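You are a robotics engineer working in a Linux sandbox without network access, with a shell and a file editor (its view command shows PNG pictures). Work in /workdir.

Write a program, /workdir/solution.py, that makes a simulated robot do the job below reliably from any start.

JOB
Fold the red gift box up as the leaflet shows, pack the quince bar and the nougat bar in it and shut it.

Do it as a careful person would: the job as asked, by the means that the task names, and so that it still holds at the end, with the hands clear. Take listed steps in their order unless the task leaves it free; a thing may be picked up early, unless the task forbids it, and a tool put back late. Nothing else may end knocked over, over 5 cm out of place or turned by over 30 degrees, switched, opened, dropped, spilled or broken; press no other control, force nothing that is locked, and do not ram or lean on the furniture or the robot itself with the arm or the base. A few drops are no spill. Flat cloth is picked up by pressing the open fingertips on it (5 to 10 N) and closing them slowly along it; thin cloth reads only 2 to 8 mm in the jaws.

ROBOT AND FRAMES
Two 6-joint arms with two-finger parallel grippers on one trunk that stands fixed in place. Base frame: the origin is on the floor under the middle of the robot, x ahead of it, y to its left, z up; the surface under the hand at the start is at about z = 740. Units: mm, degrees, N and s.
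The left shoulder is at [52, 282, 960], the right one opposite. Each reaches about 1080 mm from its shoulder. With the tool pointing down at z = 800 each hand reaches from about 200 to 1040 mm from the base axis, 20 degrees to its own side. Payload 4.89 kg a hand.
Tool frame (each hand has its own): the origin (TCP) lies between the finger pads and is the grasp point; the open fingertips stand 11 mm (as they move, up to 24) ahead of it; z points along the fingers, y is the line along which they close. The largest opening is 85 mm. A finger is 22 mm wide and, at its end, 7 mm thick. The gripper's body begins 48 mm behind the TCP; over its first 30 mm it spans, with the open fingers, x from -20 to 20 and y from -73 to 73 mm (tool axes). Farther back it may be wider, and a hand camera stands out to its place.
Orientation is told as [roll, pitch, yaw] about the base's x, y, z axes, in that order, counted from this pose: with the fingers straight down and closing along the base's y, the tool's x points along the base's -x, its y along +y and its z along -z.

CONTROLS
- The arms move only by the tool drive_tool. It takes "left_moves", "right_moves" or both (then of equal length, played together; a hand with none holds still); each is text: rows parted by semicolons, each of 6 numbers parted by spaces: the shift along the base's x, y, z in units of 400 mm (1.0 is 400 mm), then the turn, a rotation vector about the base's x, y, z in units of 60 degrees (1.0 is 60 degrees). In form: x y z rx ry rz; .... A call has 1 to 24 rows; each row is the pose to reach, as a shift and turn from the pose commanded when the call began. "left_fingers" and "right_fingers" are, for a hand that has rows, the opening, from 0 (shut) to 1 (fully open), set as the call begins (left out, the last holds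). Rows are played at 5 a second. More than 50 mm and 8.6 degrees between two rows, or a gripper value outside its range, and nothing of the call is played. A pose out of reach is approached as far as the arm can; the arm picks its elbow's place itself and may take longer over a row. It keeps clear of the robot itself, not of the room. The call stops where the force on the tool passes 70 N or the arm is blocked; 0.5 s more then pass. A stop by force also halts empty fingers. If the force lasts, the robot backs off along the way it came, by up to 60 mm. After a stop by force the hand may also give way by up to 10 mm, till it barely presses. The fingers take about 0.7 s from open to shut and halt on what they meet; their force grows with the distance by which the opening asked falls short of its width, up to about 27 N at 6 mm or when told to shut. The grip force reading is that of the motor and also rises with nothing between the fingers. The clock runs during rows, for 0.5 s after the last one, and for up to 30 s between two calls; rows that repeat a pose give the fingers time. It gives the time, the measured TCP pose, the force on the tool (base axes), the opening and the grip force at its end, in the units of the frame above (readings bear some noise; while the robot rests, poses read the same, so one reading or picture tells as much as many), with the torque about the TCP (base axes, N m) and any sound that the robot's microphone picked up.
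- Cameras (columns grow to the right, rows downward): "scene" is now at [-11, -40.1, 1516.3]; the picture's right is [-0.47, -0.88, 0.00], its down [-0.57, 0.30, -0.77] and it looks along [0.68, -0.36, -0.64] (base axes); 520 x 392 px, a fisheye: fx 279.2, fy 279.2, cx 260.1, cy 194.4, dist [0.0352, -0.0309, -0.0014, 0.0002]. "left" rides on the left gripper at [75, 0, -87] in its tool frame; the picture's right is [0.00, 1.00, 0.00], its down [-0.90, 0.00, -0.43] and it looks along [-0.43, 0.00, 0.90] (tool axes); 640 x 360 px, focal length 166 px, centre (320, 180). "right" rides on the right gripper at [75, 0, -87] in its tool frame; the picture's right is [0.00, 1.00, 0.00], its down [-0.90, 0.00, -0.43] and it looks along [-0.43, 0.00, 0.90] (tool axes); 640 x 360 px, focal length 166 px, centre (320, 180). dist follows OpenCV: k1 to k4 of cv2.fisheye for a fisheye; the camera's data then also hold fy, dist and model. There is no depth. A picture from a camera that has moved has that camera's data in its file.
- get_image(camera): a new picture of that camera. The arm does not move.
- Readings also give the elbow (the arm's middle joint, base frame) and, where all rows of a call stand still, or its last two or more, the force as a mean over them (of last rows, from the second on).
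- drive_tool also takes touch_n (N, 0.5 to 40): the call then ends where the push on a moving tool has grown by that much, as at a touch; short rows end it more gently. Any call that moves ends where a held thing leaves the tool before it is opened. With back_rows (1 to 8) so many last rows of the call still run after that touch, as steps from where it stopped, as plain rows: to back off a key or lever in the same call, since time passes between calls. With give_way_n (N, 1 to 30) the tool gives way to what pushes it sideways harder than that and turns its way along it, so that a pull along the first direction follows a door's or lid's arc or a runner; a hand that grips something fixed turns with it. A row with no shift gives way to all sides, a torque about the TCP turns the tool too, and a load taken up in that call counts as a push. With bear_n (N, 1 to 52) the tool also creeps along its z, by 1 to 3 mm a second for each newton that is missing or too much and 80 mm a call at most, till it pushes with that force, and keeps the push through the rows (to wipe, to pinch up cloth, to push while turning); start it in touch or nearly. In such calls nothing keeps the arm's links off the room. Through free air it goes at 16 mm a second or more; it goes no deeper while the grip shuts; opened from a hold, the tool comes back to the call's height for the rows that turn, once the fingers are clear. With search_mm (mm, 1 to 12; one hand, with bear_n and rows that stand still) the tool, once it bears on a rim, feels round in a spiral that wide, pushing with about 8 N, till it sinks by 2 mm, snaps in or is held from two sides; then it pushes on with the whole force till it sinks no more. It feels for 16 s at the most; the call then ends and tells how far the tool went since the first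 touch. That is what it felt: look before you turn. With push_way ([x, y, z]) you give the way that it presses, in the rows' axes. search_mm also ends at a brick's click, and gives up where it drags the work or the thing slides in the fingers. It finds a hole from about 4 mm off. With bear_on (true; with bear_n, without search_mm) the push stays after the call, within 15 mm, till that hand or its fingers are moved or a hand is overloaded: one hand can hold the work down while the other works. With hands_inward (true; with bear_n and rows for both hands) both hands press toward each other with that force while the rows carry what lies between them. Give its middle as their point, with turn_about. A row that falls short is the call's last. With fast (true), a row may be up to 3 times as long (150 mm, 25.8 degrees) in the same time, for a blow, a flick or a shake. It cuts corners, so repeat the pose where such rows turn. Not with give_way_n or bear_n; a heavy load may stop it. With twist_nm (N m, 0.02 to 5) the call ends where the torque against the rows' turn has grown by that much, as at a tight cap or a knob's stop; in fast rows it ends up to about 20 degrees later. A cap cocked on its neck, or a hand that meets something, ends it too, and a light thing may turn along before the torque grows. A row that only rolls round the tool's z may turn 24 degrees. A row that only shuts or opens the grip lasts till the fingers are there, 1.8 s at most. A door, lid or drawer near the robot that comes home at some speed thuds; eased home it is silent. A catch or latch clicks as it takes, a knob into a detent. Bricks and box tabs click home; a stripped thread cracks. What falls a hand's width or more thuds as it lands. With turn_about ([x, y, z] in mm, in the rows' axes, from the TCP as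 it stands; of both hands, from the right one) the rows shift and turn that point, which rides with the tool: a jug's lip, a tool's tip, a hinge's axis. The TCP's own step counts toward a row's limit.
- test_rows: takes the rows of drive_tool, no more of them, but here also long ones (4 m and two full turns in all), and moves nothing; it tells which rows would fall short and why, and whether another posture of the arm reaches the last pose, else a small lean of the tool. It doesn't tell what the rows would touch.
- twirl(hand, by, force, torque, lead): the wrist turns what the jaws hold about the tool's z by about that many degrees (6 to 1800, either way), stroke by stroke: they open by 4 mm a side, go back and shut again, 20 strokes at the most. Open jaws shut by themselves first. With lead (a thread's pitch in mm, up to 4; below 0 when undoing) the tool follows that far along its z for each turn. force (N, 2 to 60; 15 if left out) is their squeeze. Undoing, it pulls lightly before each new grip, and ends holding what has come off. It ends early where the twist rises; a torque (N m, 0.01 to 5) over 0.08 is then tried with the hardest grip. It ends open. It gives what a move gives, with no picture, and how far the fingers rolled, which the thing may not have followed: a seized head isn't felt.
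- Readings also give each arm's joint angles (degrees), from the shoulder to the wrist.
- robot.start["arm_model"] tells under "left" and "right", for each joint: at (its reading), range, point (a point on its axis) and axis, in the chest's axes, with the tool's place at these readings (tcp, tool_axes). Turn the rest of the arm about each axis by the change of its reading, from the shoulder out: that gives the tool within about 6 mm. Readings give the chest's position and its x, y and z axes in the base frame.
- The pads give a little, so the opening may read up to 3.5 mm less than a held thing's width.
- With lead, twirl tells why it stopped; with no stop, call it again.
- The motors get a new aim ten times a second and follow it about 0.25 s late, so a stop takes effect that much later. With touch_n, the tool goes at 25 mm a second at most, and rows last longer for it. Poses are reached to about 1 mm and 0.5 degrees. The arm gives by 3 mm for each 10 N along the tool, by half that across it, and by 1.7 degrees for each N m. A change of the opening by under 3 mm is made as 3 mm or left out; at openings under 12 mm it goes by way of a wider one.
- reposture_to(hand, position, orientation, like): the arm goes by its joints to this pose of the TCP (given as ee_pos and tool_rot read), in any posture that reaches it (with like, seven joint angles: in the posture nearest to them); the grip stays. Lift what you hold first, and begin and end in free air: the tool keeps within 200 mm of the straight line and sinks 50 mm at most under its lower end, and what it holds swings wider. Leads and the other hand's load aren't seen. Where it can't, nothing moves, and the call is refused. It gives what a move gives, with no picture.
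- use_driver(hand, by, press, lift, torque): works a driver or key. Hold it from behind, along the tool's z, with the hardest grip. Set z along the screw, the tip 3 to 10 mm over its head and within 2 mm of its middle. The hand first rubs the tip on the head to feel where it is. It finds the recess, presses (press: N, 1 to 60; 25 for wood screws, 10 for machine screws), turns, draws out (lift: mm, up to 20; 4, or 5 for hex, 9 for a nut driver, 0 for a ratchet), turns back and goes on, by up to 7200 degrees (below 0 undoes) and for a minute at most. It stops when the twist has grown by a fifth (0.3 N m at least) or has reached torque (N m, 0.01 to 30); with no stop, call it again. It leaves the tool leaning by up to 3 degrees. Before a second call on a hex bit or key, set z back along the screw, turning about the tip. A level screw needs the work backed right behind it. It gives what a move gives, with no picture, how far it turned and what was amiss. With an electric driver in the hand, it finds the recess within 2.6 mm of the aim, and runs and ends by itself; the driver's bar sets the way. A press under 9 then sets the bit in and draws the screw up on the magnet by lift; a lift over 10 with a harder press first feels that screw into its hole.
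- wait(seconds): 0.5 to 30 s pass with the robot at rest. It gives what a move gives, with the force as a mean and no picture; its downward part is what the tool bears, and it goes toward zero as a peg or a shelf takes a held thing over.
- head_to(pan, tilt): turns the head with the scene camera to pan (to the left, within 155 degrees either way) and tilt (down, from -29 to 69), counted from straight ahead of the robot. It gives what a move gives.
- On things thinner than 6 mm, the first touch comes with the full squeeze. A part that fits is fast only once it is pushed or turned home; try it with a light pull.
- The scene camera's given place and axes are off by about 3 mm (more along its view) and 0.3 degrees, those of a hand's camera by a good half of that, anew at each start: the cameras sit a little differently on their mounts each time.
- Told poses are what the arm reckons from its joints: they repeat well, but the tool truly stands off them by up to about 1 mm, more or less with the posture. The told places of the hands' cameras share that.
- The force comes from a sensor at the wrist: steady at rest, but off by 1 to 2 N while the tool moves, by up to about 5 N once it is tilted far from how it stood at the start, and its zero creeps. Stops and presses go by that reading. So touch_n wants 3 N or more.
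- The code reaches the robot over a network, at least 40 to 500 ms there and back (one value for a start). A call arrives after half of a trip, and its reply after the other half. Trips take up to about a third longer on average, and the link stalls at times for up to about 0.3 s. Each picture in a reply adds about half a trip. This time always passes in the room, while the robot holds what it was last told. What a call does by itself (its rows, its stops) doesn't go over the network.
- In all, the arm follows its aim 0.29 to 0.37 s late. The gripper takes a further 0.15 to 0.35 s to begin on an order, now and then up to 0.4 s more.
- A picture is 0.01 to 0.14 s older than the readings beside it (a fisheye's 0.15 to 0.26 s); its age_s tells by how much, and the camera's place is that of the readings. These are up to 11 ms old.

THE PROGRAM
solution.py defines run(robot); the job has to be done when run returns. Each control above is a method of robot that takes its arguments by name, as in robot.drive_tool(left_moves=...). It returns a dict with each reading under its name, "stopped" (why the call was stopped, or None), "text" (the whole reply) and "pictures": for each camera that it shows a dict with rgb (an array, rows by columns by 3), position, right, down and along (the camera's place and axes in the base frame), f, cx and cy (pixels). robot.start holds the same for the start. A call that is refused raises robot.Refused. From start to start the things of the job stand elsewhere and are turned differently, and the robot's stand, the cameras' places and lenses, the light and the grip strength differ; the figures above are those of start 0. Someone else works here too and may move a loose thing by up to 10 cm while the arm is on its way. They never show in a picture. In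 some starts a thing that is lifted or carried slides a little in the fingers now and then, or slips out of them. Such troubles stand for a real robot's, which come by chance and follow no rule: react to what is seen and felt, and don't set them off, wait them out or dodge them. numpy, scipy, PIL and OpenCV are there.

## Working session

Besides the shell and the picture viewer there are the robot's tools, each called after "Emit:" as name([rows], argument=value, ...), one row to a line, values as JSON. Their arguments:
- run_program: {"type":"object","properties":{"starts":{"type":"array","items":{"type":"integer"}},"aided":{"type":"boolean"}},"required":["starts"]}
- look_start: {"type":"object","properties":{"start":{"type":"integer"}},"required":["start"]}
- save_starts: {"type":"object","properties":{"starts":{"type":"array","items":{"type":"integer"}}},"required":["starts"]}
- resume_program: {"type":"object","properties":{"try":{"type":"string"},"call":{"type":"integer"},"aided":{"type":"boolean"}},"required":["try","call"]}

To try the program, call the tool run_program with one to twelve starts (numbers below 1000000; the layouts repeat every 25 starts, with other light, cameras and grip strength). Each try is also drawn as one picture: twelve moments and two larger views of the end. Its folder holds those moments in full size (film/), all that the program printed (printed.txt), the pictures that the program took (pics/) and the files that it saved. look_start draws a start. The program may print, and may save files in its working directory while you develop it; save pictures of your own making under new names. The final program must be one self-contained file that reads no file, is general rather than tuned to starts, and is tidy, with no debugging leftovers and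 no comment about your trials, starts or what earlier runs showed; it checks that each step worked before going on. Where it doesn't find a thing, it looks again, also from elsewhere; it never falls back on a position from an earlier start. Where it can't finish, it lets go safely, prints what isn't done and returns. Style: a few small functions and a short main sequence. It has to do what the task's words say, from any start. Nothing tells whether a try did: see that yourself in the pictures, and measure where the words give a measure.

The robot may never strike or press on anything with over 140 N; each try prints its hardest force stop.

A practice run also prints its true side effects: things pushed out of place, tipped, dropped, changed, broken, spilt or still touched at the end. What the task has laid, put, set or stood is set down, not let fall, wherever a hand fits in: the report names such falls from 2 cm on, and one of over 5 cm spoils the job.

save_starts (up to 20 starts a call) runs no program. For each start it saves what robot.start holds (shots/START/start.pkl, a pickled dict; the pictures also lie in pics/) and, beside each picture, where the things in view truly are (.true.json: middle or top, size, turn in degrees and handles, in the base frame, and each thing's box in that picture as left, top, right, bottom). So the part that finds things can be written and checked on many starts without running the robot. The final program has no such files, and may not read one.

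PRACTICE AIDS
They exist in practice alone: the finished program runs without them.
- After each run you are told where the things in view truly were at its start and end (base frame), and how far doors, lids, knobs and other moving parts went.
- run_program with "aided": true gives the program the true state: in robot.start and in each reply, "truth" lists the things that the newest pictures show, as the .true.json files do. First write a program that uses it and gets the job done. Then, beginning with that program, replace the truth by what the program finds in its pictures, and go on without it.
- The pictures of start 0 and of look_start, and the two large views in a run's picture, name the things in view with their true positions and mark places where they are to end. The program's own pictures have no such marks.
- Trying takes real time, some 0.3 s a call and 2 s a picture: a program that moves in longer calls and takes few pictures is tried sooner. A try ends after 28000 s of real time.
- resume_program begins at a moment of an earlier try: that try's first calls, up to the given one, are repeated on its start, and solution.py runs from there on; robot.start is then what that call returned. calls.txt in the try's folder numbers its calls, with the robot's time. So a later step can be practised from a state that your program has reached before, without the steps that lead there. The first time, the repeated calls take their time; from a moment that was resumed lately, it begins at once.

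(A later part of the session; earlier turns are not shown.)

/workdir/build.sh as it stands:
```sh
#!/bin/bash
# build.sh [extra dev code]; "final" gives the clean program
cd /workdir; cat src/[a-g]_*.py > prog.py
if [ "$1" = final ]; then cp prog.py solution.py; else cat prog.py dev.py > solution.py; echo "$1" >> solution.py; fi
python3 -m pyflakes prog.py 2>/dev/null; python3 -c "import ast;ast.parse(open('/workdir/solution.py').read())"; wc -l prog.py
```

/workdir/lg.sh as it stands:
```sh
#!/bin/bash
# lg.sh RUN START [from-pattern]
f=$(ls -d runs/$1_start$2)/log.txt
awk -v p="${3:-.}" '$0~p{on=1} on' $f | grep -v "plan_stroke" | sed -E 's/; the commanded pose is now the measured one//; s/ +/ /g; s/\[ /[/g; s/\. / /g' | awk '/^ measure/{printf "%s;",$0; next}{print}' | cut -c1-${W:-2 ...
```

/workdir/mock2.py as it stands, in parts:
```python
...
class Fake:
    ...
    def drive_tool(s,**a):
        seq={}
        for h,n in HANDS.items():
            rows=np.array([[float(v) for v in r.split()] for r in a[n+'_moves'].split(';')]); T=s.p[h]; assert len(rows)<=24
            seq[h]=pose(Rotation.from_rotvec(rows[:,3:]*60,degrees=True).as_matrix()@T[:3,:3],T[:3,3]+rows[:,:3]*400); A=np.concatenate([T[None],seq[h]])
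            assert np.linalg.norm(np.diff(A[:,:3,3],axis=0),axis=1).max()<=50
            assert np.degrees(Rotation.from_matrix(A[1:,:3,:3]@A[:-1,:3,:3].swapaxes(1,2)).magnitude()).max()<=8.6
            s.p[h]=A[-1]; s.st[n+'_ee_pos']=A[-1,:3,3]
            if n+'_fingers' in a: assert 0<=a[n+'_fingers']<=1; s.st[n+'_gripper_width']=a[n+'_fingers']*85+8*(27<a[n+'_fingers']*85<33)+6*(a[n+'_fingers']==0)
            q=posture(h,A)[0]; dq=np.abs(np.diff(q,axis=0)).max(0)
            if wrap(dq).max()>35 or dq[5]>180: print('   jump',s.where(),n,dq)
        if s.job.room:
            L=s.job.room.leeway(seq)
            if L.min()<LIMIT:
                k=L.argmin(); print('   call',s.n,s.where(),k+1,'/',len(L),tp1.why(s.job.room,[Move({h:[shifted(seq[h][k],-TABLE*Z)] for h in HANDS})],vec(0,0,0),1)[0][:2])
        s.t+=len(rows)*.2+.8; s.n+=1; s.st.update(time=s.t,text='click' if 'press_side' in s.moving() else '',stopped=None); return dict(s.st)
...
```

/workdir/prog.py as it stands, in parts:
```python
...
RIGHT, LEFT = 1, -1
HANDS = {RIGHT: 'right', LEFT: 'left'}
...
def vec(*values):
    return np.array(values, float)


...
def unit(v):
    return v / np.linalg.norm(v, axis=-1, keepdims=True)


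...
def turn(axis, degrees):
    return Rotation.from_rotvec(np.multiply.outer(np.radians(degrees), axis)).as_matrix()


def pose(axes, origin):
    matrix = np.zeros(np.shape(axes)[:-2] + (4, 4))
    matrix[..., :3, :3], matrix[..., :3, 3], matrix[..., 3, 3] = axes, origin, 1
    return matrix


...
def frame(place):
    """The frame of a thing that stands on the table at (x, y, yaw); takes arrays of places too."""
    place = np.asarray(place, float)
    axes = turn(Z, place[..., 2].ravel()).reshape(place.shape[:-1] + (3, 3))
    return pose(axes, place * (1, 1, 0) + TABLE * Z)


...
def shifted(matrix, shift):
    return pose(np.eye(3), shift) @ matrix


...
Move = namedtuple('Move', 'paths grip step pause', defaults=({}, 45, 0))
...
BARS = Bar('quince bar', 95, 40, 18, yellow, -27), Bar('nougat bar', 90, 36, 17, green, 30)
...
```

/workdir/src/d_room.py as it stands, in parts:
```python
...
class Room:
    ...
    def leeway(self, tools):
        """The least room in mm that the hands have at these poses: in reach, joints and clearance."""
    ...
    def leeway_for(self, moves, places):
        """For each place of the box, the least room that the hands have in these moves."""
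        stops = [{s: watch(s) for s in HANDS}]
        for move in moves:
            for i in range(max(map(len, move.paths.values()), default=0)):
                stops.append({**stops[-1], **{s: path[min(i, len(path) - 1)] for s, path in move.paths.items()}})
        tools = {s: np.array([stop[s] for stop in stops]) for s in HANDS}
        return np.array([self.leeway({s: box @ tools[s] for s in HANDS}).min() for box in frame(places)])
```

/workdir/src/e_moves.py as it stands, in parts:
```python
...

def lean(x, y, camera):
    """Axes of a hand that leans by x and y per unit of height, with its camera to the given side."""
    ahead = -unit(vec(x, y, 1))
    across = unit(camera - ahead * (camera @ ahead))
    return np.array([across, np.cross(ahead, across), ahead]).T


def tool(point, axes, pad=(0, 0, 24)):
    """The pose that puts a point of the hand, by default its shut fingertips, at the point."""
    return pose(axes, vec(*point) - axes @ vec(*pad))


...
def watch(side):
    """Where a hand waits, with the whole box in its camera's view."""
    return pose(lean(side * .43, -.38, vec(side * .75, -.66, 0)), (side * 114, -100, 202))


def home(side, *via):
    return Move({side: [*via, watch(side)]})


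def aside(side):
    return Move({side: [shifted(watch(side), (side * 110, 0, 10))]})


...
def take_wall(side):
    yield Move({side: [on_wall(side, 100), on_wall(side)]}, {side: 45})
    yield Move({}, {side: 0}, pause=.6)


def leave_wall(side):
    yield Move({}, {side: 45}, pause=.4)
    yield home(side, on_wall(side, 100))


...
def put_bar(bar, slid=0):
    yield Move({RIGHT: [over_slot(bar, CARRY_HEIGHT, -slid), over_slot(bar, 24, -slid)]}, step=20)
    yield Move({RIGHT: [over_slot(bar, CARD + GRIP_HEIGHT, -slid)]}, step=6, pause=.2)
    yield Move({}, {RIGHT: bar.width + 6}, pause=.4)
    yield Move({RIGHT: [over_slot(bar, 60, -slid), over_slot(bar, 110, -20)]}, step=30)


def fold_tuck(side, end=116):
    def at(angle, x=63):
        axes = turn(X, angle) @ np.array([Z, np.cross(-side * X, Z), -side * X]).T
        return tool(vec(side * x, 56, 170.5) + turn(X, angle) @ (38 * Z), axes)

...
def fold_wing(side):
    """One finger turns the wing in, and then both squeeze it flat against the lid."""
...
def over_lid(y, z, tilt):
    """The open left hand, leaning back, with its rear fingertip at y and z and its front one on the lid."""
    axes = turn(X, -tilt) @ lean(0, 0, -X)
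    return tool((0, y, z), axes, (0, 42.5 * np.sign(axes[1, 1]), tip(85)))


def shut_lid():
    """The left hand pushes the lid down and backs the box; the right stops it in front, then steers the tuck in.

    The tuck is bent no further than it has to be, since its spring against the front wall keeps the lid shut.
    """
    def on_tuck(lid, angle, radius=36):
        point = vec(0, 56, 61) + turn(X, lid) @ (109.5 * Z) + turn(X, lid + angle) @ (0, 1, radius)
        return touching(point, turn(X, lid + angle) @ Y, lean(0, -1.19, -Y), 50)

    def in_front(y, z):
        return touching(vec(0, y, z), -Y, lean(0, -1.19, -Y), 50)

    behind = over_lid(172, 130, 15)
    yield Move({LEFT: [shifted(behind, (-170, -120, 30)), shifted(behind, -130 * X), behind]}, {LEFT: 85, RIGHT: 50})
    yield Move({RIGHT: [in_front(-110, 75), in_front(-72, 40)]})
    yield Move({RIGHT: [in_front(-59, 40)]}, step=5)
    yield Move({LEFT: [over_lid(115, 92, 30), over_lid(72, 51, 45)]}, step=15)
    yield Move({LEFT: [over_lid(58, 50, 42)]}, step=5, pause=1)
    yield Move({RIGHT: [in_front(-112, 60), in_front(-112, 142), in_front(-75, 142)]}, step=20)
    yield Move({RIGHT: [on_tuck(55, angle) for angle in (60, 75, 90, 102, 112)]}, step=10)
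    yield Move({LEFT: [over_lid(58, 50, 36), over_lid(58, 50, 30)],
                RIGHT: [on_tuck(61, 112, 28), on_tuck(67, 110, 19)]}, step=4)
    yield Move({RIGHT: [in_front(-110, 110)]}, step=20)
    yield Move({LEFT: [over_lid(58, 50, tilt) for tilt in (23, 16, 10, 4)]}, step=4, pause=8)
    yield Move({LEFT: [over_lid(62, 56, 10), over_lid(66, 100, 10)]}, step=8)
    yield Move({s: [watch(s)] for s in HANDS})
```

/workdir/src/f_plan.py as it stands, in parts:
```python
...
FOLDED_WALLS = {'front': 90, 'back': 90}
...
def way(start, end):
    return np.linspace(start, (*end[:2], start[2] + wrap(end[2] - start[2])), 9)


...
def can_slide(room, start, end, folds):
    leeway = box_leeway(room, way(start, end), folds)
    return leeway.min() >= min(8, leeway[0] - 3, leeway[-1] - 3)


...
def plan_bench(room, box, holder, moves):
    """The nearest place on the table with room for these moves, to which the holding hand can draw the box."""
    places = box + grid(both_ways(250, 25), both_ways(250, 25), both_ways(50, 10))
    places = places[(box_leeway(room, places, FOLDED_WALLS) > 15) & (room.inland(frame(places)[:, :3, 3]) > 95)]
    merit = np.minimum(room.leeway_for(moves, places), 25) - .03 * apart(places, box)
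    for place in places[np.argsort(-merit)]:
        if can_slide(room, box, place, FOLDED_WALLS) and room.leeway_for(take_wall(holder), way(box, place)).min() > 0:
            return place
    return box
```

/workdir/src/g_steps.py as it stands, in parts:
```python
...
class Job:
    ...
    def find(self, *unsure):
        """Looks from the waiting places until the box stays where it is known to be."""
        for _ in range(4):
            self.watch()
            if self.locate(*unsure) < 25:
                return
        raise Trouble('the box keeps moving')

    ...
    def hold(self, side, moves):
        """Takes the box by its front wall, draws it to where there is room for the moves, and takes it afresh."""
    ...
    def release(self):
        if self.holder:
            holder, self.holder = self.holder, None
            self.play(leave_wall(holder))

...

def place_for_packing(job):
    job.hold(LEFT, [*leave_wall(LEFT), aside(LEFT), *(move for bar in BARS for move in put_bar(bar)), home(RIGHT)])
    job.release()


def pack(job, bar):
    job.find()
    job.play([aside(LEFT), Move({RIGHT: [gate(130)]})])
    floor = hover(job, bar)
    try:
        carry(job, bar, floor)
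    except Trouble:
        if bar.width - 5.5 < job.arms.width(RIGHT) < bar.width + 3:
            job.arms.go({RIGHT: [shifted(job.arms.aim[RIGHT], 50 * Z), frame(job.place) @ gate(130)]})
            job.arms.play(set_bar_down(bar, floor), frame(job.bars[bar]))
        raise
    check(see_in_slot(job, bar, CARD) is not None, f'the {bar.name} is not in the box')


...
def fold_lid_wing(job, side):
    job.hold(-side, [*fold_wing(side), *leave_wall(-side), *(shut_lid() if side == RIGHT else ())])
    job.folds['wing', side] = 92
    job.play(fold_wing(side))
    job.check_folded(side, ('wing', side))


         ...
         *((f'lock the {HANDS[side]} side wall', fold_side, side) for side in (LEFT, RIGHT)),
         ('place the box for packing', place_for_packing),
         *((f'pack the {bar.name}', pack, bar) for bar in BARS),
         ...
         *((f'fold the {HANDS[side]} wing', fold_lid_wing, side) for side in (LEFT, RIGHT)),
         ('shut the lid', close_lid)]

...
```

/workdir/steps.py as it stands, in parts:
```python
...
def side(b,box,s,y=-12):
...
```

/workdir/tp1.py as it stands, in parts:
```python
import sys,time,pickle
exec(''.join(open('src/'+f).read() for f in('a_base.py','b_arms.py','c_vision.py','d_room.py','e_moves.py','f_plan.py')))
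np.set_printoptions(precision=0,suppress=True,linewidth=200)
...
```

View /workdir/v/a.png

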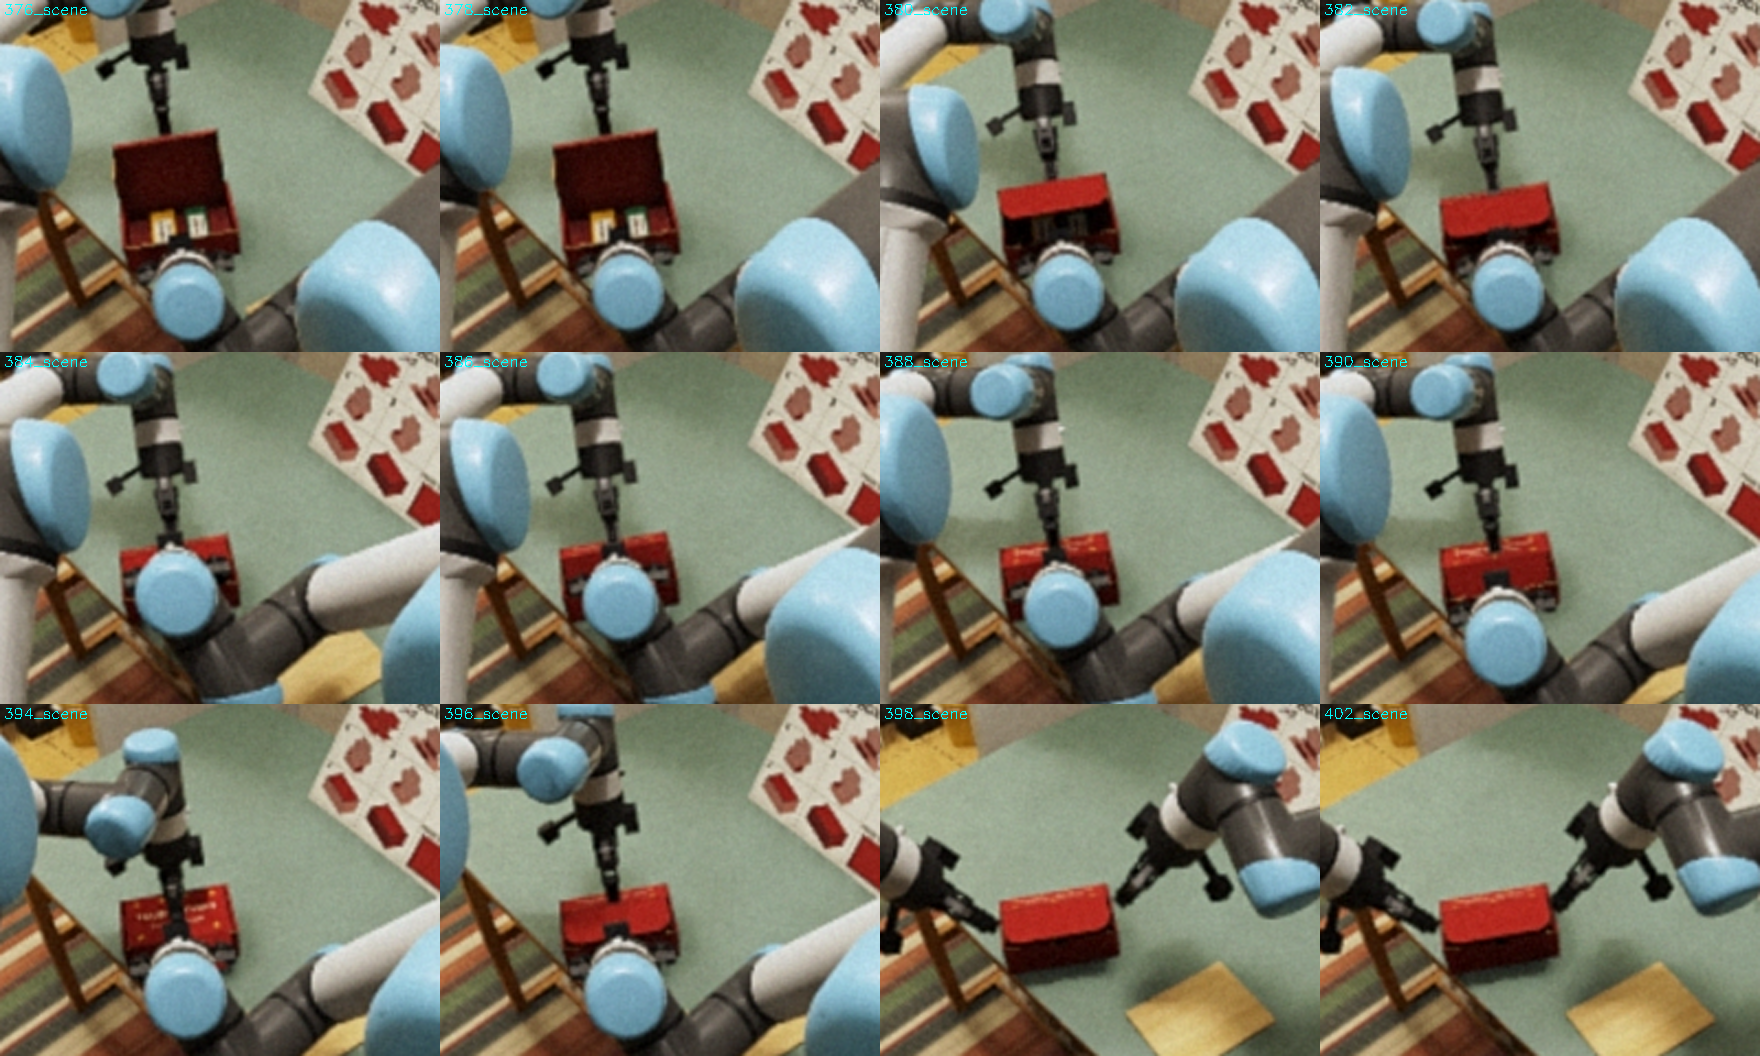

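```bash
cd /workdir && cat > sub.py <<'E'
def sub(p,a,b):
    p='src/'+p; s=open(p).read(); assert s.count(a)==1,(p,a,s.count(a)); open(p,'w').write(s.replace(a,b))
def between(p,a,b,new):
    p='src/'+p; s=open(p).read(); i=s.index(a); j=s.index(b,i) if b else len(s); open(p,'w').write(s[:i]+new+s[j:])
E
python3 - <<'E'
from sub import *
between('e_moves.py',"    behind = over_lid(172",None,'''    behind = over_lid(172, 130, 15)
    yield Move({LEFT: [shifted(behind, (-170, -120, 30)), shifted(behind, -130 * X), behind]}, {LEFT: 85, RIGHT: 50})
    yield Move({RIGHT: [in_front(-110, 75), in_front(-72, 40)]})
    yield Move({RIGHT: [in_front(-60, 40)]}, step=5)
    yield Move({LEFT: [over_lid(115, 92, 30), over_lid(72, 51, 45)]}, step=15)
    yield Move({LEFT: [over_lid(56, 50, 42)]}, step=5, pause=1)
    yield Move({RIGHT: [in_front(-112, 60), in_front(-112, 142), in_front(-75, 142)]}, step=20)
    yield Move({RIGHT: [on_tuck(53, angle) for angle in (60, 75, 90, 105, 118)]}, step=10)
    yield Move({LEFT: [over_lid(56, 50, tilt) for tilt in (36, 30, 26)],
                RIGHT: [on_tuck(59.5, 118, 30), on_tuck(66, 114, 23), on_tuck(70, 106, 17)]}, step=4)
    yield Move({RIGHT: [in_front(-110, 110)]}, step=20)
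    yield Move({LEFT: [over_lid(57, 50, tilt) for tilt in (21, 16, 10, 4)]}, step=4, pause=8)
    yield Move({LEFT: [over_lid(62, 56, 10), over_lid(66, 100, 10)]}, step=8)
    yield Move({s: [watch(s)] for s in HANDS})
''')
sub('g_steps.py','''    job.hold(-side, [*fold_wing(side), *leave_wall(-side), *(shut_lid() if side == RIGHT else ())])
''','''    job.hold(-side, fold_wing(side))
''')
sub('g_steps.py','''def place_for_packing(job):
    job.hold(LEFT, [*leave_wall(LEFT), aside(LEFT), *(move for bar in BARS for move in put_bar(bar)), home(RIGHT)])
    job.release()
''','''def make_room(job, moves):
    """Stands the box where there is room for moves in which no hand holds it."""
    job.hold(LEFT, [*leave_wall(LEFT), *moves])
    job.release()
''')
sub('g_steps.py',"""('place the box for packing', place_for_packing),""","""('place the box for packing', make_room, [aside(LEFT), *put_bar(BARS[0]), *put_bar(BARS[1]), home(RIGHT)]),""")
sub('g_steps.py',"""         ('shut the lid', close_lid)]""","""         ('place the box for shutting', make_room, [*shut_lid()]),
         ('shut the lid', close_lid)]""")
sub('g_steps.py',"""    job.release()
    job.find()
    job.folds.update({'lid': 90""","""    job.find()
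    job.folds.update({'lid': 90""")
E
sed -i 's/if L.min()<LIMIT:/if L.min()<LIMIT and "carry" not in s.where().split(">")[-1]:/' mock2.py
cat > mk.sh <<'E'
#!/bin/bash
cd /workdir; python3 mock2.py $(seq 0 2 24) > m1.out 2>&1 & python3 mock2.py $(seq 1 2 23) > m2.out 2>&1; wait
cat m1.out m2.out | grep -v "The box is\|calls" | cut -c1-150 | awk '/^[0-9]+$/{printf "\n%s:",$0; next}{gsub(/ +/," "); gsub(/carry_out>/,""); gsub(/call /,""); gsub(/ \/ /,"/"); printf "%s;",$0}' | grep -v ':$' | cut -c1-500
E
chmod +x mk.sh; ./build.sh "
VERBOSE=True
def run(robot):
    job=resumed(Counting(robot),'031_start33',12); d=pickle.load(open('/workdir/runs/031_start33/state_13.pkl','rb')); job.folds,job.place,job.holder=d['folds'],d['place'],d['holder']
    carry_out(job,*STEPS[-2]); job.find(); job.folds.update({'lid': 90, 'tuck': 90})
    filmed(job,shut_lid(),'scene')
    job.find()
    for side in HANDS: job.card_share(side, grid([-side * 80], both_ways(45, 5), [75]))
"; ./mk.sh
```

```text
1233 prog.py

4: 34 crease_wall 8/8 (-1, 'rgap2'); 57 fold_ears>hold>take 8/8 (0, 'pair6-12'); 58 fold_ears>hold>take 1/4 (0, 'pair6-12'); 59 fold_ears 13/13 (-13, 'rgap2'); 60 fold_ears 3/17 (-13, 'rgap2'); 66 fold_ears>measure>watch 8/9 (0, 'pair6-12'); 67 fold_ears>hold>take>release 1/3 (0, 'pair6-12');
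18: 138 fold_side 16/18 (-9, 'rgap6'); 142 fold_side 16/18 (-9, 'rgap6'); 146 fold_side 16/18 (-9, 'rgap6');
5: 20 start_back_wall 8/8 (1, 'rreach0'); 21 start_back_wall 10/10 (2, 'rreach0'); 34 crease_wall 7/8 (-2, 'rgap2'); 35 crease_wall 4/20 (-6, 'rjoint2');
7: jump close_lid right [12. 25. 6. 35. 13. 15.]; 236 close_lid 4/9 (-19, 'rjoint2'); 248 close_lid 2/7 (-15, 'rjoint2');
9: 3 start_back_wall>slide_to_edge>slide 10/11 (0, 'lreach0'); 4 start_back_wall>slide_to_edge>slide 1/3 (2, 'lreach0'); 67 fold_ears>hold>take 8/8 (1, 'pair6-12'); 68 fold_ears>hold>take 1/4 (1, 'pair6-12');
```

Emit:
resume_program(try="runs/031_start33", call=312, aided=true)

```text
start 33: the program ran to its end; ended at 638 s after 47 calls; force stops 0; side effects: none; picture: runs/040_start33/film.png
truly, at the start (base frame, mm): red gift box middle [692.0, 79.0, 741.0], turned -53.0 degrees; quince bar middle [536.0, -91.0, 757.0], turned 37.0 degrees; red gift box inside top [696.0, 82.0, 742.0], turned -53.0 degrees; nougat bar middle [489.0, -21.0, 756.0], turned 30.0 degrees; red gift box left lid wing middle [768.0, 267.0, 741.0], turned to 0.0 degrees (shut 90.0, open 0.0); red gift box left back ear middle [693.0, 221.0, 741.0], turned to 0.0 degrees (shut 90.0, open 0.0); red gift box left inner wall middle [582.0, 228.0, 741.0], turned to -0.0 degrees (shut 90.0, open 0.0); red gift box left wall top middle [601.0, 202.0, 741.0], turned to -0.0 degrees (shut 90.0, open 0.0); red gift box left outer wall middle [620.0, 176.0, 741.0], turned to -0.0 degrees (shut 90.0, open 0.0); red gift box right front ear middle [692.0, -62.0, 741.0], turned to -0.0 degrees (shut 90.0, open 0.0); red gift box lid middle [830.0, 181.0, 741.0], turned to 0.0 degrees (shut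 90.0, open 0.0); red gift box back wall middle [762.0, 131.0, 741.0], turned to -0.0 degrees (shut 90.0, open 0.0); red gift box tuck flap middle [895.0, 230.0, 741.0], turned to -0.0 degrees (shut 90.0, open 0.0); sweets board middle [512.0, -56.0, 744.0], turned 34.0 degrees; red gift box right inner wall middle [803.0, -69.0, 741.0], turned to 0.0 degrees (shut 90.0, open 0.0); red gift box right wall top middle [784.0, -44.0, 741.0], turned to 0.0 degrees (shut 90.0, open 0.0)
truly, at the end (base frame, mm): red gift box right wall top middle [687.0, 84.0, 801.0], turned to 89.7 degrees (shut 90.0, open 0.0); red gift box left wall top middle [648.0, 257.0, 801.0], turned to 89.6 degrees (shut 90.0, open 0.0); red gift box right lid wing middle [684.0, 90.0, 776.0], turned to 90.8 degrees (shut 90.0, open 0.0); red gift box left lid wing middle [649.0, 252.0, 776.0], turned to 88.6 degrees (shut 90.0, open 0.0); red gift box right outer wall middle [687.0, 82.0, 771.0], turned to 89.6 degrees (shut 90.0, open 0.0); red gift box right inner wall middle [686.0, 86.0, 772.0], turned to 90.1 degrees (shut 90.0, open 0.0); red gift box left outer wall middle [648.0, 259.0, 771.0], turned to 89.6 degrees (shut 90.0, open 0.0); red gift box left inner wall middle [649.0, 255.0, 772.0], turned to 90.1 degrees (shut 90.0, open 0.0); red gift box lid middle [667.0, 171.0, 799.0], turned to 90.9 degrees (shut 90.0, open 0.0); red gift box front wall middle [612.0, 158.0, 771.0], turned to 89.2 degrees (shut 90.0, open 0.0); sweets board middle [512.0, -56.0, 744.0], turned 34.0 degrees
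truly, parts that move: red gift box left lid wing turns from 90 (shut) to 0 (open) degrees: 0 at the start, 0 to 101.6 on the way, 88.6 at the end; red gift box left back ear turns from 90 (shut) to 0 (open) degrees: 0 at the start, 0 to 0 on the way, 0 at the end; red gift box left inner wall turns from 90 (shut) to 0 (open) degrees: -0 at the start, -0 to 90.2 on the way, 90.1 at the end; red gift box left wall top turns from 90 (shut) to 0 (open) degrees: -0 at the start, -0 to 89.7 on the way, 89.6 at the end; red gift box left outer wall turns from 90 (shut) to 0 (open) degrees: -0 at the start, -0 to 89.6 on the way, 89.6 at the end; red gift box right front ear turns from 90 (shut) to 0 (open) degrees: -0 at the start, -0 to -0 on the way, -0 at the end; red gift box lid turns from 90 (shut) to 0 (open) degrees: 0 at the start, -2.9 to 90.9 on the way, 90.9 at the end; red gift box back wall turns from 90 (shut) to 0 (open) degrees: -0 at the start, -0 to 91.3 on the way, 91.2 at the end
```

```bash
cd /workdir
W=200 ./lg.sh 040 33 | tail -26 | grep -v "^ F.*\] $"
```

```text
  t605 L [-1 -0 -1.] 84.9 R [1 1 -1.] 50.1 
  t608 L [-3 0 0.] 85.2 R [0 1 -0.] 50.1 bw=91 llw=87 l=38
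 F [-0.1 -2.7 0.4] bw=91 llw=87 l=38
  t610 L [-2 -0 0.] 85.2 R [0 1 -0.] 50.1 fw=91 llw=88 l=50
 F [-0.3 -3.7 0.4] fw=91 llw=88 l=50
  t613 L [-2 -0 1.] 85.2 R [1 1 -1.] 50.1 
  t616 L [-0 -0 -1.] 85.2 R [-2 1 0.] 50.4 l=54 tf=119
 F [-2.1 1.9 0.4] l=54 tf=119
  t617 L [2 1 1.] 86.1 R [1 1 -1.] 50.1 fw=90 l=68 tf=104
 F [-2.1 1.9 0.4] fw=90 l=68 tf=104
  t619 L [-1 1 -0.] 85.2 R [2 1 -1.] 50.1 l=69
 F [-1.6 -0.3 -0.6] l=69
  t624 L [1 1 2.] 85.5 R [2 1 -2.] 50.1 fw=89 llw=89 l=91 tf=89
  t628 L [1 1 3.] 85.5 R [2 1 -2.] 50.1 
  t630 L [1 0 3.] 85.5 R [2 1 -1.] 50.1 
 F [-1.6 -0.3 -0.6] fw=89 llw=89 l=91 tf=89
  t632 L [0 -0 -1.] 84.9 R [2 1 -1.] 50.1 
  t635 L [2 -1 -0.] 84.9 R [0 -1 0.] 50.1 
  t636 L [2 -1 -0.] 84.9 R [-0 -1 -0.] 84.9 
 t636 at [670 170 -77.] moved 1 q0.40 err [1.2 1.6 0.6] fw=89 liw=90 llw=89 low=90 lwt=90 l=91 riw=90 rlw=91 row=90 rwt=90 tf=89
 measure share 0.0; measure share 0.0;
```

```bash
cd /workdir && python3 - <<'E'
from sub import *
between('e_moves.py','def lean(','def tool(','''def pointing(ahead, camera):
    """Axes of a hand whose fingers point ahead, with its camera to the given side."""
    ahead = unit(ahead)
    across = unit(camera - ahead * (camera @ ahead))
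    return np.array([across, np.cross(ahead, across), ahead]).T


def lean(x, y, camera):
    """Axes of a hand that points down and leans by x and y per unit of height."""
    return pointing(-vec(x, y, 1), camera)


''')
sub('e_moves.py',"turn(X, angle) @ np.array([Z, np.cross(-side * X, Z), -side * X]).T","turn(X, angle) @ pointing(-side * X, Z)")
between('d_room.py','        stops = [{s: watch(s)',None,'''        stops = [{s: watch(s) for s in HANDS}]
        for move in moves:
            for i in range(max(map(len, move.paths.values()), default=0)):
                stop = {**stops[-1], **{s: path[min(i, len(path) - 1)] for s, path in move.paths.items()}}
                if any(np.abs(stop[s] - stops[-1][s]).max() > 80 for s in HANDS):
                    halfway = {s: (stop[s] + stops[-1][s]) / 2 for s in HANDS}
                    stops.append({s: pose(pointing(m[:3, 2], stop[s][:3, 0]), m[:3, 3]) for s, m in halfway.items()})
                stops.append(stop)
        tools = {s: np.array([stop[s] for stop in stops]) for s in HANDS}
        return np.array([self.leeway({s: box @ tools[s] for s in HANDS}).min() for box in frame(places)])
''')
sub('f_plan.py','''        if can_slide(room, box, place, FOLDED_WALLS) and room.leeway_for(take_wall(holder), way(box, place)).min() > 0:
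            return place
''','''        on_the_way = room.leeway_for(take_wall(holder), way(box, place))
        if can_slide(room, box, place, FOLDED_WALLS) and on_the_way.min() > min(0, on_the_way[0] - 3):
            return place
''')
E
./build.sh; time ./mk.sh; python3 tp1.py | cut -c1-75 | awk '{print $1,$0}' | grep -v "(2[0-9]\|(1[0-9]" | cut -c1-90
```

```text
1242 prog.py

4: 34 crease_wall 8/8 (-1, 'rgap2'); 57 fold_ears>hold>take 8/8 (0, 'pair6-12'); 58 fold_ears>hold>take 1/4 (0, 'pair6-12');
18: 138 fold_side 16/18 (-4, 'rgap6'); 142 fold_side 16/18 (-4, 'rgap6'); 146 fold_side 16/18 (-4, 'rgap6');
5: 20 start_back_wall 8/8 (1, 'rreach0'); 21 start_back_wall 10/10 (2, 'rreach0'); 34 crease_wall 7/8 (-2, 'rgap2'); 35 crease_wall 4/20 (-6, 'rjoint2');
9: 3 start_back_wall>slide_to_edge>slide 10/11 (0, 'lreach0'); 4 start_back_wall>slide_to_edge>slide 1/3 (2, 'lreach0'); 67 fold_ears>hold>take 8/8 (1, 'pair6-12'); 68 fold_ears>hold>take 1/4 (1, 'pair6-12');
4 4 [ 801.  239. -172.] st [ 685.  250. -134.] (-1, 'rgap2', 14) -> [ 724.  2
5 5 [775. 216. -46.] st [664. 129. -90.] (-6, 'rjoint2', 15) -> [656. 187. -7
8 8 [692.  79. -53.] st [ 671.  232. -135.] (5, 'pair6-12', 26) -> [ 698.  21
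9 9 [820. 145. -12.] st [ 683.  243. -135.] (1, 'pair6-12', 26) -> [751. 134.
11 11 [ 703.  223. -128.] st [ 621.  251. -135.] (3, 'rgap0', 14) -> [ 621.  2
17 17 [ 747.  171. -156.] st [ 612.  255. -135.] (5, 'ljoint2', 21) -> [ 696. 
real	4m14.088s
user	7m59.910s
sys	0m8.427s
```

```bash
cd /workdir && ./build.sh
```

```text
1242 prog.py
```

Emit:
run_program(starts=[51,53,54,55,58,59,61,64,68,69], aided=true)

```text
start 51: the program ran to its end; ended at 826 s after 368 calls; force stops 0; side effects: none; picture: runs/041_start51/film.png
truly, at the start (base frame, mm): red gift box middle [731.0, 124.0, 741.0], turned -25.0 degrees; quince bar middle [484.0, -177.0, 757.0], turned -124.0 degrees; red gift box inside top [733.0, 128.0, 742.0], turned -25.0 degrees; nougat bar middle [551.0, -228.0, 756.0], turned -132.0 degrees; sweets board middle [518.0, -202.0, 744.0], turned -127.0 degrees; red gift box left inner wall middle [563.0, 202.0, 741.0], turned to -0.0 degrees (shut 90.0, open 0.0); red gift box left wall top middle [592.0, 188.0, 741.0], turned to -0.0 degrees (shut 90.0, open 0.0); red gift box left outer wall middle [621.0, 175.0, 741.0], turned to -0.0 degrees (shut 90.0, open 0.0); red gift box left front ear middle [593.0, 95.0, 741.0], turned to -0.0 degrees (shut 90.0, open 0.0); red gift box left back ear middle [664.0, 248.0, 741.0], turned to 0.0 degrees (shut 90.0, open 0.0); red gift box right front ear middle [798.0, 0.0, 741.0], turned to -0.0 degrees (shut 90.0, open 0.0); red gift box front wall middle [695.0, 46.0, 741.0], turned to 0.0 degrees (shut 90.0, open 0.0); gift box leaflet middle [1004.0, -190.0, 873.0], turned -125.0 degrees; red gift box left lid wing middle [708.0, 325.0, 741.0], turned to 0.0 degrees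 (shut 90.0, open 0.0); red gift box back wall middle [767.0, 202.0, 741.0], turned to -0.0 degrees (shut 90.0, open 0.0); red gift box right outer wall middle [841.0, 73.0, 741.0], turned to -0.0 degrees (shut 90.0, open 0.0)
truly, at the end (base frame, mm): red gift box left wall top middle [640.0, 249.0, 801.0], turned to 89.3 degrees (shut 90.0, open 0.0); red gift box right wall top middle [683.0, 77.0, 801.0], turned to 91.0 degrees (shut 90.0, open 0.0); red gift box left lid wing middle [640.0, 243.0, 776.0], turned to 89.0 degrees (shut 90.0, open 0.0); red gift box right lid wing middle [680.0, 84.0, 776.0], turned to 92.4 degrees (shut 90.0, open 0.0); red gift box right outer wall middle [683.0, 75.0, 771.0], turned to 89.6 degrees (shut 90.0, open 0.0); red gift box left outer wall middle [639.0, 251.0, 771.0], turned to 89.6 degrees (shut 90.0, open 0.0); red gift box right inner wall middle [682.0, 79.0, 771.0], turned to 89.0 degrees (shut 90.0, open 0.0); red gift box left inner wall middle [640.0, 246.0, 772.0], turned to 90.0 degrees (shut 90.0, open 0.0); red gift box lid middle [661.0, 163.0, 799.0], turned to 91.0 degrees (shut 90.0, open 0.0); red gift box front wall middle [606.0, 149.0, 771.0], turned to 89.2 degrees (shut 90.0, open 0.0); sweets board middle [518.0, -202.0, 744.0], turned -127.0 degrees
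truly, parts that move: red gift box left inner wall turns from 90 (shut) to 0 (open) degrees: -0 at the start, -0 to 104 on the way, 90 at the end; red gift box left wall top turns from 90 (shut) to 0 (open) degrees: -0 at the start, -0 to 102.6 on the way, 89.3 at the end; red gift box left outer wall turns from 90 (shut) to 0 (open) degrees: -0 at the start, -0 to 90.4 on the way, 89.6 at the end; red gift box left front ear turns from 90 (shut) to 0 (open) degrees: -0 at the start, -10.1 to 163.5 on the way, 89.5 at the end; red gift box left back ear turns from 90 (shut) to 0 (open) degrees: 0 at the start, -9.1 to 163.1 on the way, 89.5 at the end; red gift box right front ear turns from 90 (shut) to 0 (open) degrees: -0 at the start, -10.1 to 164.5 on the way, 89.5 at the end; red gift box front wall turns from 90 (shut) to 0 (open) degrees: 0 at the start, -7.8 to 145.7 on the way, 89.2 at the end; red gift box left lid wing turns from 90 (shut) to 0 (open) degrees: 0 at the start, 0 to 172 on the way, 89 at the end
The box is folded, packed and shut.

start 53: the program ran to its end; ended at 705 s after 365 calls; force stops 0; side effects: none; picture: runs/041_start53/film.png
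truly, at the start (base frame, mm): red gift box middle [691.0, 93.0, 741.0], turned -160.0 degrees; quince bar middle [472.0, -175.0, 757.0], turned 49.0 degrees; red gift box inside top [693.0, 90.0, 742.0], turned -160.0 degrees; nougat bar middle [412.0, -116.0, 756.0], turned 42.0 degrees; red gift box front wall middle [662.0, 174.0, 741.0], turned to 0.0 degrees (shut 90.0, open 0.0); sweets board middle [442.0, -146.0, 744.0], turned 46.0 degrees; red gift box left front ear middle [768.0, 212.0, 741.0], turned to -0.0 degrees (shut 90.0, open 0.0); red gift box right lid wing middle [653.0, -105.0, 741.0], turned to 0.0 degrees (shut 90.0, open 0.0); red gift box right front ear middle [556.0, 133.0, 741.0], turned to -0.0 degrees (shut 90.0, open 0.0); red gift box right back ear middle [615.0, -25.0, 741.0], turned to 0.0 degrees (shut 90.0, open 0.0); red gift box left outer wall middle [805.0, 136.0, 741.0], turned to -0.0 degrees (shut 90.0, open 0.0); red gift box right inner wall middle [518.0, 29.0, 741.0], turned to 0.0 degrees (shut 90.0, open 0.0); red gift box left wall top middle [835.0, 147.0, 741.0], turned to 0.0 degrees (shut 90.0, open 0.0); red gift box right wall top middle [548.0, 40.0, 741.0], turned to 0.0 degrees (shut 90.0, open 0.0); red gift box right outer wall middle [578.0, 51.0, 741.0], turned to -0.0 degrees (shut 90.0, open 0.0); red gift box left inner wall middle [865.0, 158.0, 741.0], turned to 0.0 degrees (shut 90.0, open 0.0)
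truly, at the end (base frame, mm): red gift box right wall top middle [654.0, -24.0, 801.0], turned to 91.6 degrees (shut 90.0, open 0.0); red gift box left wall top middle [634.0, 152.0, 801.0], turned to 90.7 degrees (shut 90.0, open 0.0); red gift box right lid wing middle [652.0, -17.0, 776.0], turned to 91.5 degrees (shut 90.0, open 0.0); red gift box left lid wing middle [634.0, 145.0, 776.0], turned to 91.4 degrees (shut 90.0, open 0.0); red gift box right outer wall middle [654.0, -26.0, 771.0], turned to 89.6 degrees (shut 90.0, open 0.0); red gift box left outer wall middle [634.0, 155.0, 771.0], turned to 89.6 degrees (shut 90.0, open 0.0); red gift box right inner wall middle [653.0, -22.0, 771.0], turned to 88.3 degrees (shut 90.0, open 0.0); red gift box left inner wall middle [634.0, 150.0, 771.0], turned to 89.1 degrees (shut 90.0, open 0.0); red gift box lid middle [644.0, 64.0, 799.0], turned to 90.9 degrees (shut 90.0, open 0.0); red gift box front wall middle [588.0, 58.0, 771.0], turned to 89.1 degrees (shut 90.0, open 0.0); sweets board middle [442.0, -146.0, 744.0], turned 46.0 degrees
truly, parts that move: red gift box front wall turns from 90 (shut) to 0 (open) degrees: 0 at the start, -5.6 to 145.9 on the way, 89.1 at the end; red gift box left front ear turns from 90 (shut) to 0 (open) degrees: -0 at the start, -10.4 to 165.5 on the way, 89.5 at the end; red gift box right lid wing turns from 90 (shut) to 0 (open) degrees: 0 at the start, -0.1 to 172 on the way, 91.5 at the end; red gift box right front ear turns from 90 (shut) to 0 (open) degrees: -0 at the start, -10.4 to 164.8 on the way, 89.5 at the end; red gift box right back ear turns from 90 (shut) to 0 (open) degrees: 0 at the start, -22.4 to 164.3 on the way, 89.5 at the end; red gift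 box left outer wall turns from 90 (shut) to 0 (open) degrees: -0 at the start, -0 to 90.4 on the way, 89.6 at the end; red gift box right inner wall turns from 90 (shut) to 0 (open) degrees: 0 at the start, 0 to 107.6 on the way, 88.3 at the end; red gift box left wall top turns from 90 (shut) to 0 (open) degrees: 0 at the start, 0 to 103.3 on the way, 90.7 at the end
The box is folded, packed and shut.

start 54: the program ran to its end; ended at 454 s after 211 calls; force stops 0; side effects: none; picture: runs/041_start54/film.png
truly, at the start (base frame, mm): red gift box middle [801.0, 239.0, 741.0], turned -172.0 degrees; quince bar middle [627.0, -59.0, 757.0], turned 77.0 degrees; red gift box inside top [801.0, 235.0, 742.0], turned -172.0 degrees; nougat bar middle [547.0, -36.0, 756.0], turned 70.0 degrees; red gift box right front ear middle [677.0, 307.0, 741.0], turned to -0.0 degrees (shut 90.0, open 0.0); sweets board middle [587.0, -48.0, 744.0], turned 74.0 degrees; red gift box front wall middle [789.0, 324.0, 741.0], turned to 0.0 degrees (shut 90.0, open 0.0); red gift box right outer wall middle [681.0, 223.0, 741.0], turned to -0.0 degrees (shut 90.0, open 0.0); red gift box right wall top middle [649.0, 218.0, 741.0], turned to 0.0 degrees (shut 90.0, open 0.0); red gift box right inner wall middle [617.0, 214.0, 741.0], turned to 0.0 degrees (shut 90.0, open 0.0); red gift box right lid wing middle [719.0, 54.0, 741.0], turned to 0.0 degrees (shut 90.0, open 0.0); red gift box tuck flap middle [834.0, -12.0, 741.0], turned to -0.0 degrees (shut 90.0, open 0.0); red gift box right back ear middle [700.0, 140.0, 741.0], turned to 0.0 degrees (shut 90.0, open 0.0); red gift box left front ear middle [902.0, 337.0, 741.0], turned to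 -0.0 degrees (shut 90.0, open 0.0); red gift box back wall middle [812.0, 153.0, 741.0], turned to -0.0 degrees (shut 90.0, open 0.0); red gift box lid middle [823.0, 69.0, 741.0], turned to -0.0 degrees (shut 90.0, open 0.0)
truly, at the end (base frame, mm): red gift box middle [697.0, 226.0, 760.0], turned -134.0 degrees; quince bar middle [627.0, -59.0, 757.0], turned 77.0 degrees; red gift box inside top [700.0, 224.0, 760.0], turned -134.0 degrees; nougat bar middle [547.0, -36.0, 756.0], turned 70.0 degrees; red gift box left front ear middle [721.0, 360.0, 796.0], turned to -0.0 degrees (shut 90.0, open 0.0); red gift box right front ear middle [564.0, 198.0, 796.0], turned to -0.0 degrees (shut 90.0, open 0.0); red gift box front wall middle [642.0, 280.0, 797.0], turned to 16.1 degrees (shut 90.0, open 0.0); red gift box left wall top middle [804.0, 336.0, 760.0], turned to -0.0 degrees (shut 90.0, open 0.0); red gift box left outer wall middle [781.0, 313.0, 760.0], turned to 0.3 degrees (shut 90.0, open 0.0); red gift box left inner wall middle [826.0, 359.0, 761.0], turned to -0.0 degrees (shut 90.0, open 0.0); red gift box right wall top middle [590.0, 116.0, 760.0], turned to -0.0 degrees (shut 90.0, open 0.0); red gift box right outer wall middle [612.0, 140.0, 760.0], turned to 0.2 degrees (shut 90.0, open 0.0); red gift box right inner wall middle [568.0, 94.0, 760.0], turned to -0.0 degrees (shut 90.0, open 0.0); red gift box right back ear middle [678.0, 91.0, 753.0], turned to 28.2 degrees (shut 90.0, open 0.0); red gift box left back ear middle [834.0, 251.0, 741.0], turned to -0.0 degrees (shut 90.0, open 0.0); red gift box back wall middle [756.0, 169.0, 742.0], turned to 21.0 degrees (shut 90.0, open 0.0)
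truly, parts that move: red gift box right front ear turns from 90 (shut) to 0 (open) degrees: -0 at the start, -0 to -0 on the way, -0 at the end; red gift box front wall turns from 90 (shut) to 0 (open) degrees: 0 at the start, -9.1 to 37.1 on the way, 16.1 at the end; red gift box right outer wall turns from 90 (shut) to 0 (open) degrees: -0 at the start, -0 to 0.8 on the way, 0.2 at the end; red gift box right wall top turns from 90 (shut) to 0 (open) degrees: 0 at the start, 0 to 0 on the way, -0 at the end; red gift box right inner wall turns from 90 (shut) to 0 (open) degrees: 0 at the start, 0 to 0 on the way, -0 at the end; red gift box right lid wing turns from 90 (shut) to 0 (open) degrees: 0 at the start, -0.5 to 12.2 on the way, -0.4 at the end; red gift box tuck flap turns from 90 (shut) to 0 (open) degrees: -0 at the start, -0 to -0 on the way, -0 at the end; red gift box right back ear turns from 90 (shut) to 0 (open) degrees: 0 at the start, -1.6 to 72 on the way, 28.2 at the end
Trying to raise the back wall: the back wall does not come up.
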